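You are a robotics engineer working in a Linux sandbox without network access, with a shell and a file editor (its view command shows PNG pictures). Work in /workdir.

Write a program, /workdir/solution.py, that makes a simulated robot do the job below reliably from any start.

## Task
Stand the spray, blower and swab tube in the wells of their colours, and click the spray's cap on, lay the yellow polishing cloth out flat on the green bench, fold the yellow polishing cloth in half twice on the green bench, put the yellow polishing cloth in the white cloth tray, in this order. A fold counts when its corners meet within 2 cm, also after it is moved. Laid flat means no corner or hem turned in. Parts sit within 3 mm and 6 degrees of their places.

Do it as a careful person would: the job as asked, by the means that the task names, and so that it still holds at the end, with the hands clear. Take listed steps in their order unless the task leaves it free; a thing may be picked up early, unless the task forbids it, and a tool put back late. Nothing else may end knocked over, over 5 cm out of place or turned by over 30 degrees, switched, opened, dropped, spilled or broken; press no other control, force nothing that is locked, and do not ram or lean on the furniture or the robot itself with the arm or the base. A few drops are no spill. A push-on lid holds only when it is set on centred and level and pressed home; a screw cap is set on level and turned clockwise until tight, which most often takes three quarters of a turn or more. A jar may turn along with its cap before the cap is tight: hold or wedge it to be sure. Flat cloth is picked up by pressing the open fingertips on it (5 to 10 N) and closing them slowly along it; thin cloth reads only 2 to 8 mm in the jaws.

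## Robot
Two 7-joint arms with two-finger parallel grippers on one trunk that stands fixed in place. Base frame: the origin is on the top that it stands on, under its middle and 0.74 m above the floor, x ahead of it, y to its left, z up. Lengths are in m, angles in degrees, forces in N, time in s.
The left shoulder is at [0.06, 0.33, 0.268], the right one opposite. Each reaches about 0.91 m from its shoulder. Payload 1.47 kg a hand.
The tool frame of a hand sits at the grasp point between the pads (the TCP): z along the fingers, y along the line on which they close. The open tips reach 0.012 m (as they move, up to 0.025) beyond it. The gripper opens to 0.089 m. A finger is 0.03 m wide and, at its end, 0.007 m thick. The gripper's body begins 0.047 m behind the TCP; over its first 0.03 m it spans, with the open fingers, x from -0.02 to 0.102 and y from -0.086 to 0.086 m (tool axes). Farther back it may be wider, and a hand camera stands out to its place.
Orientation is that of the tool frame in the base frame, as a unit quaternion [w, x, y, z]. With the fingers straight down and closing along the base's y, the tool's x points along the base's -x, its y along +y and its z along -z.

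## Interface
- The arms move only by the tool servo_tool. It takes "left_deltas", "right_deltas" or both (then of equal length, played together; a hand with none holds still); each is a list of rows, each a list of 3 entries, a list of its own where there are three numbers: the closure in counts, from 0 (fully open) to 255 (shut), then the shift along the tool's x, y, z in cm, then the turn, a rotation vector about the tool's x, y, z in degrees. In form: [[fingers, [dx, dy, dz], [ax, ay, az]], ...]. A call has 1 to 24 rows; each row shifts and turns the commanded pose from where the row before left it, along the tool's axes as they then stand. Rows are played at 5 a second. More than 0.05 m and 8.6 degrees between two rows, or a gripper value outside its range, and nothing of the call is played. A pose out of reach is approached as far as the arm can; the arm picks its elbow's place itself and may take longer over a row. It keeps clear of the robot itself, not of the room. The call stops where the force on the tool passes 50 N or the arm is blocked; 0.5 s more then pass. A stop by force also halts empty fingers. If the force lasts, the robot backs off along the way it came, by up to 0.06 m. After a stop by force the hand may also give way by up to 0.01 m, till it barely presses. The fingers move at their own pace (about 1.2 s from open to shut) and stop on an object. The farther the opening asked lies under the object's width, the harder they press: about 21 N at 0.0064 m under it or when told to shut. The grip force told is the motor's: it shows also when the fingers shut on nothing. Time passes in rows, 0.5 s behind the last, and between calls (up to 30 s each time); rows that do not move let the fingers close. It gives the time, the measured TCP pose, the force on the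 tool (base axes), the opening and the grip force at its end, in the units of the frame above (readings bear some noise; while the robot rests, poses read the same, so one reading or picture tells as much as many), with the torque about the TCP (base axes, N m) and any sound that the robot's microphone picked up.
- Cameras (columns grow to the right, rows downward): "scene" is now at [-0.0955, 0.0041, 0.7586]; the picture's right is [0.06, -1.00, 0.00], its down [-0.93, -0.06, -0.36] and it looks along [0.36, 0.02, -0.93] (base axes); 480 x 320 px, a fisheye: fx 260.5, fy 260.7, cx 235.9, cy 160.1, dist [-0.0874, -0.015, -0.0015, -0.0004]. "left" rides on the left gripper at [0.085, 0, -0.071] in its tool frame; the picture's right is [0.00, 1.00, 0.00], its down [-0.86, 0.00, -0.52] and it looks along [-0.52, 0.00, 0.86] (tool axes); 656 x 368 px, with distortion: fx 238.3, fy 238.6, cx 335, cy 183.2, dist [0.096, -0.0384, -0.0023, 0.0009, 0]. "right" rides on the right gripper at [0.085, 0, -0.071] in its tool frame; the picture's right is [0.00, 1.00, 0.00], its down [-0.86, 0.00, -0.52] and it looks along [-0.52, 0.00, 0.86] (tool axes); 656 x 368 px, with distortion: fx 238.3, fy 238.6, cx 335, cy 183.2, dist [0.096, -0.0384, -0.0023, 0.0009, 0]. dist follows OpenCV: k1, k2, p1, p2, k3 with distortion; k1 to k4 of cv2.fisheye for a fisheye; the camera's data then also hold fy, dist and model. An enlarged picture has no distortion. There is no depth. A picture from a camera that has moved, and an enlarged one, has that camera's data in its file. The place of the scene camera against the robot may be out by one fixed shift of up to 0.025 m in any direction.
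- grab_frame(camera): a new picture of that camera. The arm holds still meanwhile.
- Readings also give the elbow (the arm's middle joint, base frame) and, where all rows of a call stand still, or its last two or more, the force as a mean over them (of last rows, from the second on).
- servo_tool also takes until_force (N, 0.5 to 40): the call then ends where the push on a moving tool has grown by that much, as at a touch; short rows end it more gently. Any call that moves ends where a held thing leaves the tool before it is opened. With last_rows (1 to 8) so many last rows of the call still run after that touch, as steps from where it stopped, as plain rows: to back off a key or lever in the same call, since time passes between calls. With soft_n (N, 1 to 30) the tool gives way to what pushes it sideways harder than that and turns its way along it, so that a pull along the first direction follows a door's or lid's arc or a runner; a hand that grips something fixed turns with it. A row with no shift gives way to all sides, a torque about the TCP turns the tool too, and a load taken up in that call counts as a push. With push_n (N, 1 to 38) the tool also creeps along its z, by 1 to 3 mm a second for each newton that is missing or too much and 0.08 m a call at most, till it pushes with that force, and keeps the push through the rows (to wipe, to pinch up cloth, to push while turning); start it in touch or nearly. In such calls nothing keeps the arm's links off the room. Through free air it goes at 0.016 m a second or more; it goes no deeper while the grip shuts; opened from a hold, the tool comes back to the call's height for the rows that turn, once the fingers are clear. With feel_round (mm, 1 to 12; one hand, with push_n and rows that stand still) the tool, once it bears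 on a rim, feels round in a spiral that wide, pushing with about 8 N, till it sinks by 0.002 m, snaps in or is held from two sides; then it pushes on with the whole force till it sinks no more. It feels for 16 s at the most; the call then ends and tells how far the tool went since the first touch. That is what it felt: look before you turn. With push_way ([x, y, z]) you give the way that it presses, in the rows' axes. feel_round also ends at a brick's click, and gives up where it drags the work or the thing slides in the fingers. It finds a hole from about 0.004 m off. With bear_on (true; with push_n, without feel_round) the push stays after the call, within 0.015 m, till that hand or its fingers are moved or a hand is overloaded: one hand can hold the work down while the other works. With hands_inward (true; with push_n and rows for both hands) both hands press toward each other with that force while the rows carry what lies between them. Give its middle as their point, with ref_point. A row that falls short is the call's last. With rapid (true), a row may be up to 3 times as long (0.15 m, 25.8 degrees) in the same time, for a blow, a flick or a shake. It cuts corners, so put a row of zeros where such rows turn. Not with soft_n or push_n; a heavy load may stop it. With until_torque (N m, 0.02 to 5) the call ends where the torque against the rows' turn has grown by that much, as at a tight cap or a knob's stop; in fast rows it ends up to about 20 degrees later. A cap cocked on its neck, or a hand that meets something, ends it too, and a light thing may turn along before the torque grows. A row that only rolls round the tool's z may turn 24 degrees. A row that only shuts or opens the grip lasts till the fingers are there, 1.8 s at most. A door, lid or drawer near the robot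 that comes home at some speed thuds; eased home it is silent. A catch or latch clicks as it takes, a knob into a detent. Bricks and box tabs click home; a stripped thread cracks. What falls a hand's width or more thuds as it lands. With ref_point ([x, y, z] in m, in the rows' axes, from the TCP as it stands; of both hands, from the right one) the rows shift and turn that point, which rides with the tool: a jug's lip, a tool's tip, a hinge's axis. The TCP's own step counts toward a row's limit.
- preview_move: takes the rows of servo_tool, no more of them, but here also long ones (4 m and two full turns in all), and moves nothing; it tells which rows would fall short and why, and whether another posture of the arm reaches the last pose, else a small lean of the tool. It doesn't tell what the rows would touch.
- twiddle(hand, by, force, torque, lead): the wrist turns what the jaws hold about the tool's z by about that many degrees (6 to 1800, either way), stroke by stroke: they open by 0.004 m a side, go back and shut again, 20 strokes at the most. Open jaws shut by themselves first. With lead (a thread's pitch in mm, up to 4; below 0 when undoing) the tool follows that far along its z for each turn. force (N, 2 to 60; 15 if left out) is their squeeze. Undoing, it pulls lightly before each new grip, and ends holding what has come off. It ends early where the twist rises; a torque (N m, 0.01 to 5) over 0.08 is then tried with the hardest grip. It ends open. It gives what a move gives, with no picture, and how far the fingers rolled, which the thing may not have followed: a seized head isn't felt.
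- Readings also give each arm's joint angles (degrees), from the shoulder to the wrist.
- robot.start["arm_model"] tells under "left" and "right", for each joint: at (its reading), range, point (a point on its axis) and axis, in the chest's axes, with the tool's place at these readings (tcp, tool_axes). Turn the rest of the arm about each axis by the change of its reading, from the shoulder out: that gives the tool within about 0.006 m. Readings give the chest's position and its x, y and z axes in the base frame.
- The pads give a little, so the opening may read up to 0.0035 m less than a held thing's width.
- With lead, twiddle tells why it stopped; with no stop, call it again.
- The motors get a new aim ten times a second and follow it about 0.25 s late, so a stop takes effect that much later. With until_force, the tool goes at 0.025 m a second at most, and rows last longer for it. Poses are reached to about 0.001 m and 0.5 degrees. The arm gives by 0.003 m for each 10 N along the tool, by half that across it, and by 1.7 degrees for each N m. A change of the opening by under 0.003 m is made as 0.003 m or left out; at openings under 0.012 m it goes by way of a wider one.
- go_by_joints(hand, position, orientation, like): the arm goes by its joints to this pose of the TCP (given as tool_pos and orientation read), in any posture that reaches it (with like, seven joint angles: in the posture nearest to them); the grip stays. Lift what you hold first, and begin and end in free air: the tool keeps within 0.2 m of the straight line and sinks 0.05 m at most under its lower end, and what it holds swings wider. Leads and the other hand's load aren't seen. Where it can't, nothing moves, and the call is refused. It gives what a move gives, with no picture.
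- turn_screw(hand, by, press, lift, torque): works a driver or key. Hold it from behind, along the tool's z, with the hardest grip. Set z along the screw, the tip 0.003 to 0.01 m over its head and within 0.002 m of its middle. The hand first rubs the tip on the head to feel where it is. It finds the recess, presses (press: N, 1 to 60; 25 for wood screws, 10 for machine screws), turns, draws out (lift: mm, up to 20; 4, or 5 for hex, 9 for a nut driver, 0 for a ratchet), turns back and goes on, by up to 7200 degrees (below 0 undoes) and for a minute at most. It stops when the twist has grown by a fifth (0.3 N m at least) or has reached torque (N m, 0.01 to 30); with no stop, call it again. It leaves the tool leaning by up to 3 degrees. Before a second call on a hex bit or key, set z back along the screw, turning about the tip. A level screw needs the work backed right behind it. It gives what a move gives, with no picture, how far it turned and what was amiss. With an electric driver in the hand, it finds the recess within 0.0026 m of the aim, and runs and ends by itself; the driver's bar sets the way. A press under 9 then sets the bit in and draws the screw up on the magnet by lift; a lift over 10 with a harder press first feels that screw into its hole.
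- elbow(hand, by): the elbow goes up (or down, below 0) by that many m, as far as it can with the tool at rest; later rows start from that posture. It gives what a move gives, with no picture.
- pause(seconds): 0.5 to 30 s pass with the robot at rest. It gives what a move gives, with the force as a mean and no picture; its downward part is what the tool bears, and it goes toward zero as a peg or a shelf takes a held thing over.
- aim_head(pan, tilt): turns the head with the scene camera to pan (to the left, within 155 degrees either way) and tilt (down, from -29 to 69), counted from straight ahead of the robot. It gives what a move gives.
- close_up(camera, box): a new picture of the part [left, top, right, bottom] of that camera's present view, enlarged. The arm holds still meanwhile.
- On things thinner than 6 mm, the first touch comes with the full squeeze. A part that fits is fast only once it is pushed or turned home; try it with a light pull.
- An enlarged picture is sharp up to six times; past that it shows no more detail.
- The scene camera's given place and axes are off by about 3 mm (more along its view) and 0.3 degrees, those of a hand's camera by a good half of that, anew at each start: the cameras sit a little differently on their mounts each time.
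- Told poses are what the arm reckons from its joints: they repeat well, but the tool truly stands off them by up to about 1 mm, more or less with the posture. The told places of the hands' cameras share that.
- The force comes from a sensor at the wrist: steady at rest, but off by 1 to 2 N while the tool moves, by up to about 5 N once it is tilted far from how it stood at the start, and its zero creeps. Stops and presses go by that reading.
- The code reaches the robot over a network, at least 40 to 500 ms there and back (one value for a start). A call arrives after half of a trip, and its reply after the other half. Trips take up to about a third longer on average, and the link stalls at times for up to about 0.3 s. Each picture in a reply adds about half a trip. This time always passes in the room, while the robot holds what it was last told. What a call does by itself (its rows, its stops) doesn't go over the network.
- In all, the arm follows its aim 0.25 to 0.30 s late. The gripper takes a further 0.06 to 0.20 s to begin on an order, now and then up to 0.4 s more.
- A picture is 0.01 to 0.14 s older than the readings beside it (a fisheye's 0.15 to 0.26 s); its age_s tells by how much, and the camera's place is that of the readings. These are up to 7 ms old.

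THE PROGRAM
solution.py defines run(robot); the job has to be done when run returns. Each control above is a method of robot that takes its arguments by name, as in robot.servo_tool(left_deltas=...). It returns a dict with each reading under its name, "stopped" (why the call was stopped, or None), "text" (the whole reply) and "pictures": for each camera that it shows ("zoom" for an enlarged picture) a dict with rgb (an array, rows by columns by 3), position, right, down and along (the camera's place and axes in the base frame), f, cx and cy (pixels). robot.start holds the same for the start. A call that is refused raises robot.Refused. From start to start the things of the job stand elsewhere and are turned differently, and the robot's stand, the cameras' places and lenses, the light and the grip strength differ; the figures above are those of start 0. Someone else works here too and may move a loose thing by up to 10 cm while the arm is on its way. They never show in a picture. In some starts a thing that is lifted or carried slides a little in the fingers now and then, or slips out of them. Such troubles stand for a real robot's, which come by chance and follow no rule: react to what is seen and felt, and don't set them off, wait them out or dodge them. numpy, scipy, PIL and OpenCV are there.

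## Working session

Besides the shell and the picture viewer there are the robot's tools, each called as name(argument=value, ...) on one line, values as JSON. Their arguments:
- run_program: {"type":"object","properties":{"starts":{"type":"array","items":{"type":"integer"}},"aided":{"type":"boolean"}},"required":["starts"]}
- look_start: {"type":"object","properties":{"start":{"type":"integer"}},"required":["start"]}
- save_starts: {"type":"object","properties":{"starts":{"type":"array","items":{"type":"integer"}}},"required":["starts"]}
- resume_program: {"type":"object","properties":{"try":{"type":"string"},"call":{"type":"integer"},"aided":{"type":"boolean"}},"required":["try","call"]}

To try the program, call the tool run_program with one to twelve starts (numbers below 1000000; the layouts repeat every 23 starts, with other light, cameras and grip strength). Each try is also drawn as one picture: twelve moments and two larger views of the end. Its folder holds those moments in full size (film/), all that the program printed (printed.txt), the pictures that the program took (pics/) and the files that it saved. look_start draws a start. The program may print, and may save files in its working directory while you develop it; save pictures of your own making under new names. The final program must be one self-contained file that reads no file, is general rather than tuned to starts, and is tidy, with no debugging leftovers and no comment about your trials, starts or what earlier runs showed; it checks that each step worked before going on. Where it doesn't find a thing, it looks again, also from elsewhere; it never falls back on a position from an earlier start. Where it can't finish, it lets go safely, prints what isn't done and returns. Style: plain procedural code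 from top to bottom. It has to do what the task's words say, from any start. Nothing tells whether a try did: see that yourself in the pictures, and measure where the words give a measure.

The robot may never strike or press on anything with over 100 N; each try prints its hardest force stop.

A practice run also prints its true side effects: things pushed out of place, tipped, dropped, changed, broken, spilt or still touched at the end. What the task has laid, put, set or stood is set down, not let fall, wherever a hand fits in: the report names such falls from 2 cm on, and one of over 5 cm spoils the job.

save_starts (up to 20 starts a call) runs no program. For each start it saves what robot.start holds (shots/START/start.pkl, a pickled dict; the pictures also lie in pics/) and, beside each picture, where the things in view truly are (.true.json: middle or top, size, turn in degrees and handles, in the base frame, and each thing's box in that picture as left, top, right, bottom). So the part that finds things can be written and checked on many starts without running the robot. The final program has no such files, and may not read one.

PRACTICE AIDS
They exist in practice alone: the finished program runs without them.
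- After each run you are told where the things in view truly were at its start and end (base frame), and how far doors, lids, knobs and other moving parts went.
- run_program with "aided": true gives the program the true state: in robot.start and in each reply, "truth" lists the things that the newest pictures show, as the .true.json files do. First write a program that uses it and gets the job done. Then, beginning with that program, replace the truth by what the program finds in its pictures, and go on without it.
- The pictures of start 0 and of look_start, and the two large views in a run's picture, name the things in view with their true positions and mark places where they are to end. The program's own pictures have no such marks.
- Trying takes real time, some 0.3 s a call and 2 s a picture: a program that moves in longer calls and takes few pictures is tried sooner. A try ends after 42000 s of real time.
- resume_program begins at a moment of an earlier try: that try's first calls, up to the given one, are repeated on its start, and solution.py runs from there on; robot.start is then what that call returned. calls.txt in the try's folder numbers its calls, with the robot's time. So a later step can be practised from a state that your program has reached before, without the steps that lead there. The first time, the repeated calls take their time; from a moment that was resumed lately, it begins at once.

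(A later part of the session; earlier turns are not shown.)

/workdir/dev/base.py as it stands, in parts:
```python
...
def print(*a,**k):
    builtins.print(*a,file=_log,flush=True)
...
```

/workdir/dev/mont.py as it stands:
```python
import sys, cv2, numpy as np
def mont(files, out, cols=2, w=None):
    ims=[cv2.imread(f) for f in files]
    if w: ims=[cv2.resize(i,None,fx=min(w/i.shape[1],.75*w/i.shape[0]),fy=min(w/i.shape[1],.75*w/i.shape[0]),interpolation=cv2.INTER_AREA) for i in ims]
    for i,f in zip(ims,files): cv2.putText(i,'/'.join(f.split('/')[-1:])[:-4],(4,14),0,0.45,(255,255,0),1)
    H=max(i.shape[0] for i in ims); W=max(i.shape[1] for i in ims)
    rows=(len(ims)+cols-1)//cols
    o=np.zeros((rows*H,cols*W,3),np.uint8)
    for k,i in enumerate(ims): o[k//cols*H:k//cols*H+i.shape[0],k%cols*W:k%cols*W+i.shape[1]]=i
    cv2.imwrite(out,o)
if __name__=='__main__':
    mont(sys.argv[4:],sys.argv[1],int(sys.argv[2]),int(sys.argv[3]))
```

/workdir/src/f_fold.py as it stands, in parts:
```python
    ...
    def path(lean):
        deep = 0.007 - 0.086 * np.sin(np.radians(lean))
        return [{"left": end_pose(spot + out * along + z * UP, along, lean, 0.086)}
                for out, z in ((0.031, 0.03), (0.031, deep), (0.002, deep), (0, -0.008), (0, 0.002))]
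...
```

View /workdir/m.png

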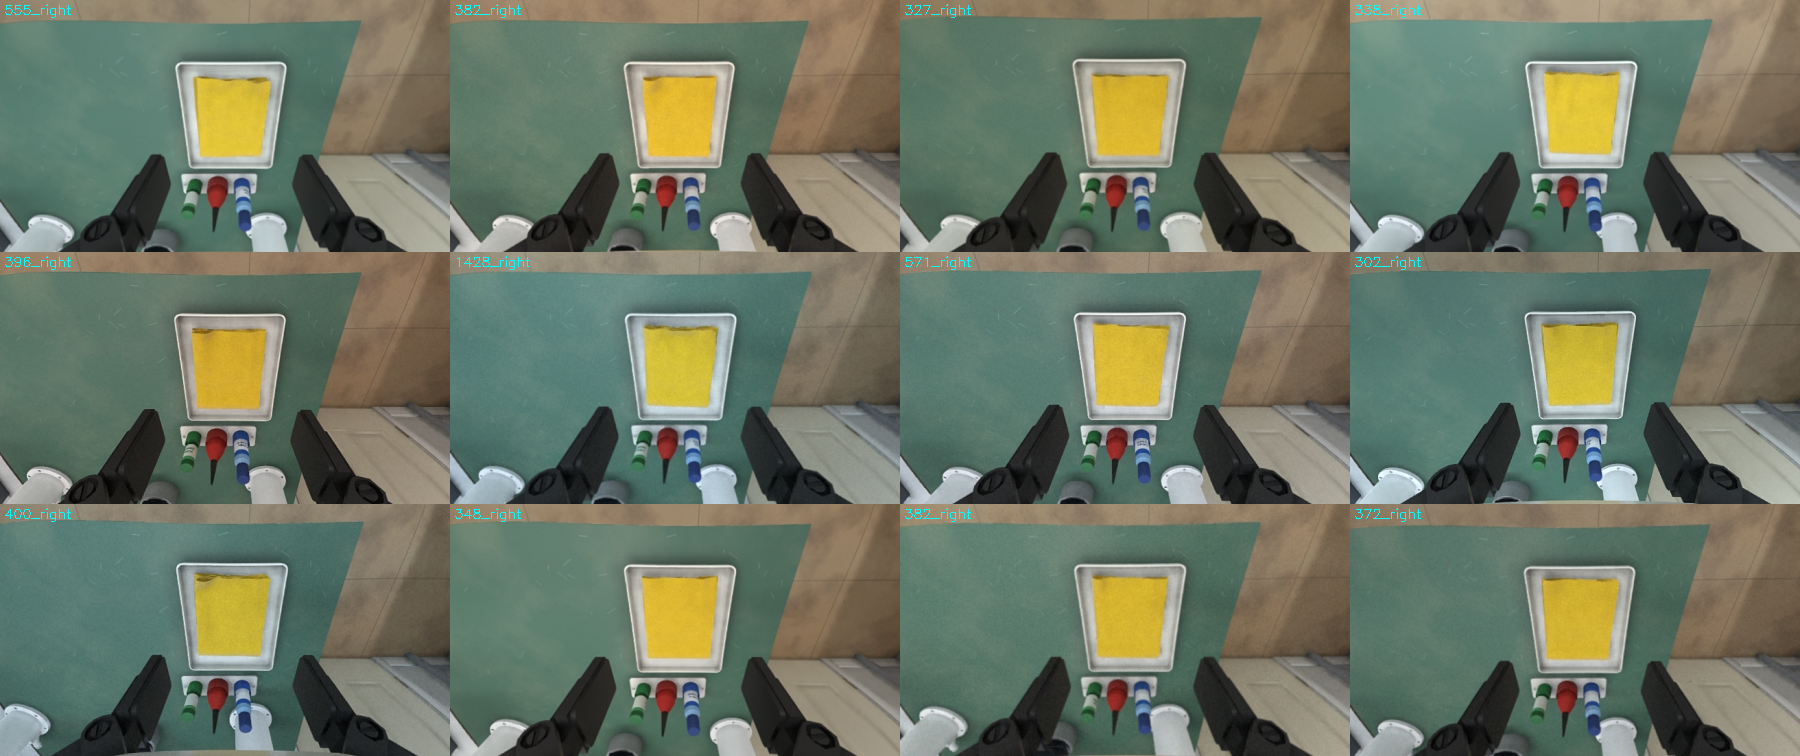

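View /workdir/runs/118_start165/film.png

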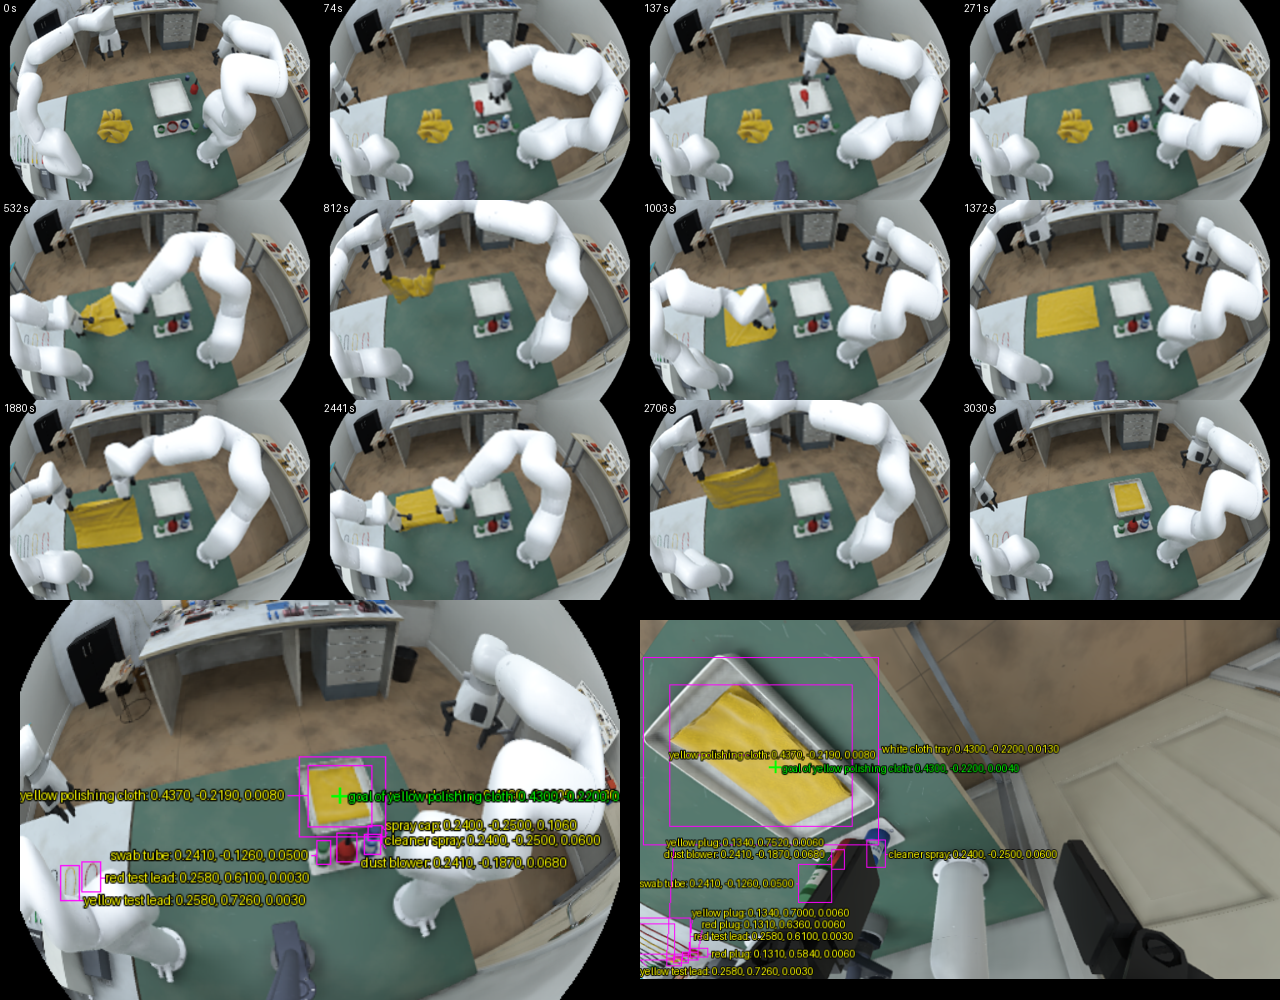

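```bash
cd /workdir; grep -H pause runs/11[458]_start*/calls.txt; python3 - <<'EOF'
import glob,os
out=[]
for d in sorted(glob.glob('runs/118_start*')):
    calls=[l.split() for l in open(d+'/calls.txt')]
    F=sorted(glob.glob(d+'/pics/*.png'),key=lambda f:int(os.path.basename(f).split('_')[0]))
    shots=[int(c[0]) for c in calls if c[-1] in('grab_frame','close_up')]
    F=F[len(F)-len(shots):]
    for c in calls:
        if c[-1]=='pause':
            k=sum(s<int(c[0]) for s in shots); out+=F[k-4:k+4]; print(d,c,shots[k-4:k+4])
os.system('python3 dev/mont.py m.png 4 450 '+' '.join(out))
EOF
sed -n 36,62p runs/118_start165/calls.txt | tr '\n' ';'
```

```text
runs/115_start156/calls.txt:80 113.5 s pause
runs/118_start165/calls.txt:43 77.0 s pause
runs/118_start165/calls.txt:63 121.2 s pause
runs/118_start165 ['43', '77.0', 's', 'pause'] [28, 33, 35, 36, 47, 49, 50, 52]
runs/118_start165 ['63', '121.2', 's', 'pause'] [52, 53, 55, 56, 66, 68, 69, 71]
36 61.8 s close_up;37 63.5 s servo_tool;38 65.7 s servo_tool;39 67.6 s servo_tool;40 69.1 s servo_tool;41 72.4 s servo_tool;42 74.2 s servo_tool;43 77.0 s pause;44 78.3 s elbow;45 80.0 s servo_tool;46 82.8 s go_by_joints;47 83.2 s grab_frame;48 86.0 s go_by_joints;49 86.4 s grab_frame;50 87.0 s close_up;51 93.9 s go_by_joints;52 94.3 s grab_frame;53 94.8 s close_up;54 97.4 s go_by_joints;55 97.8 s grab_frame;56 98.4 s close_up;57 105.7 s go_by_joints;58 108.4 s servo_tool;59 109.7 s servo_tool;60 111.8 s servo_tool;61 116.6 s servo_tool;62 118.3 s servo_tool;
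```

View /workdir/m.png

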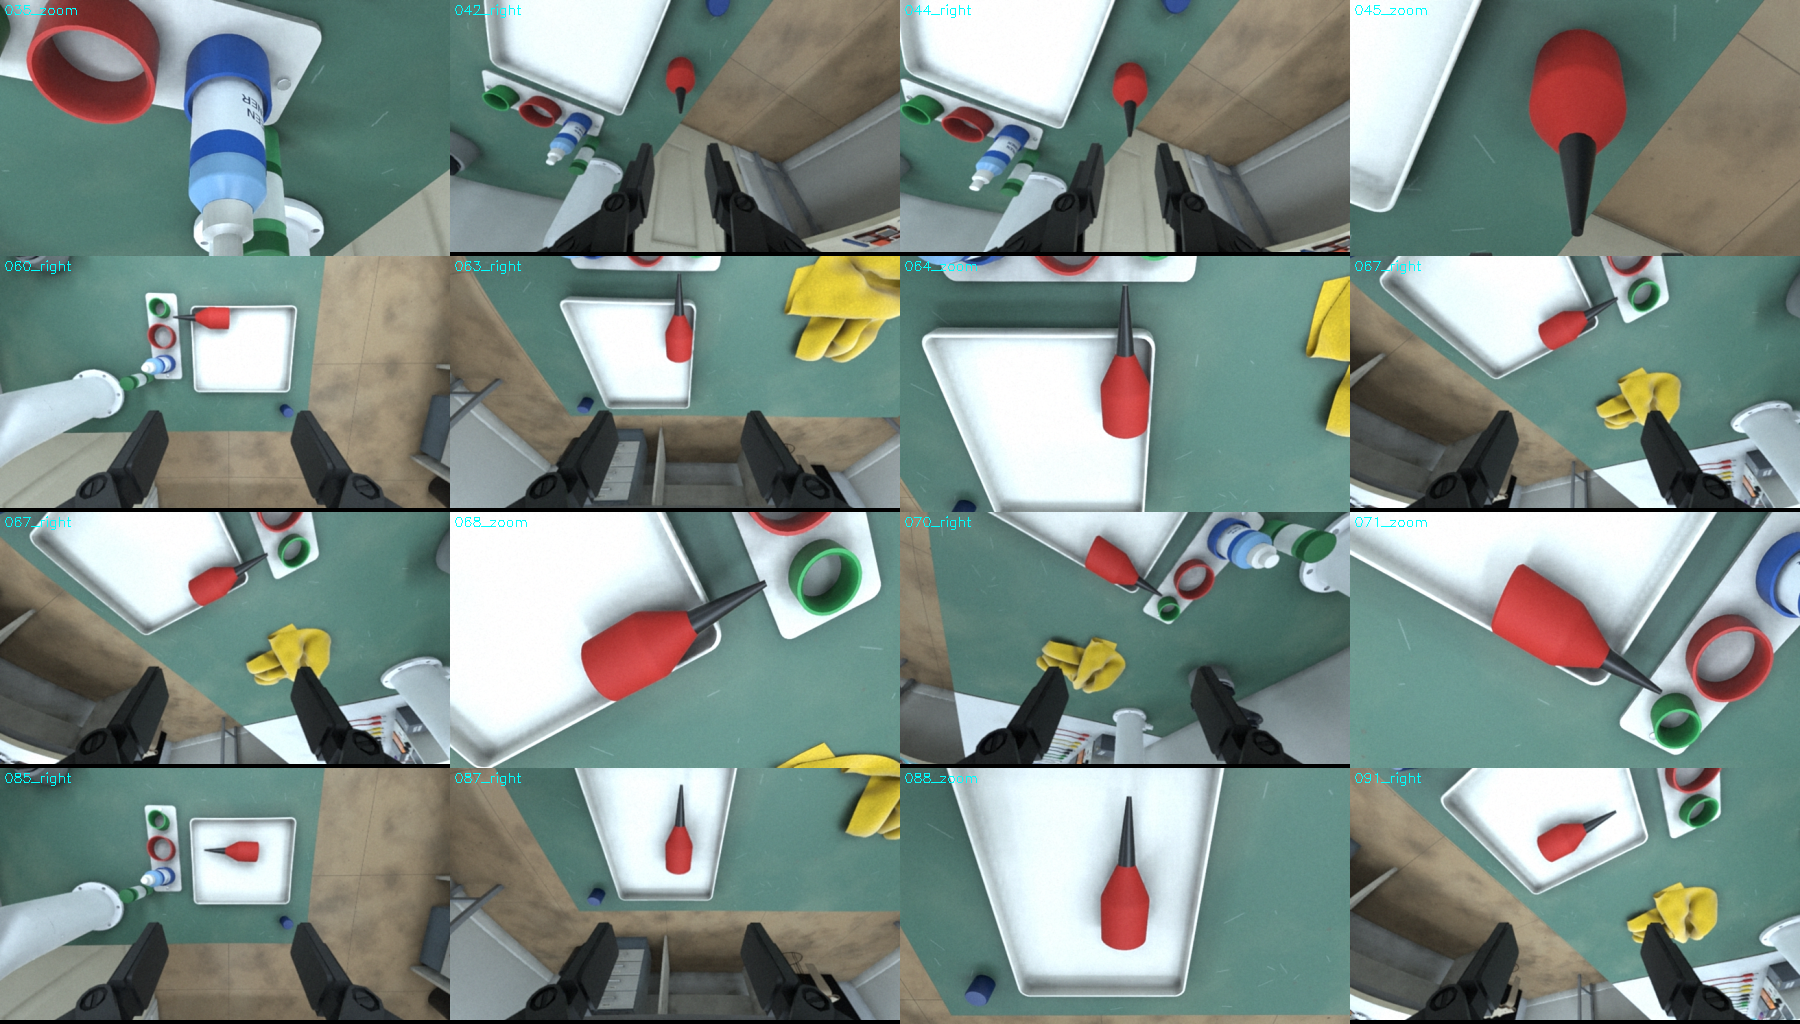

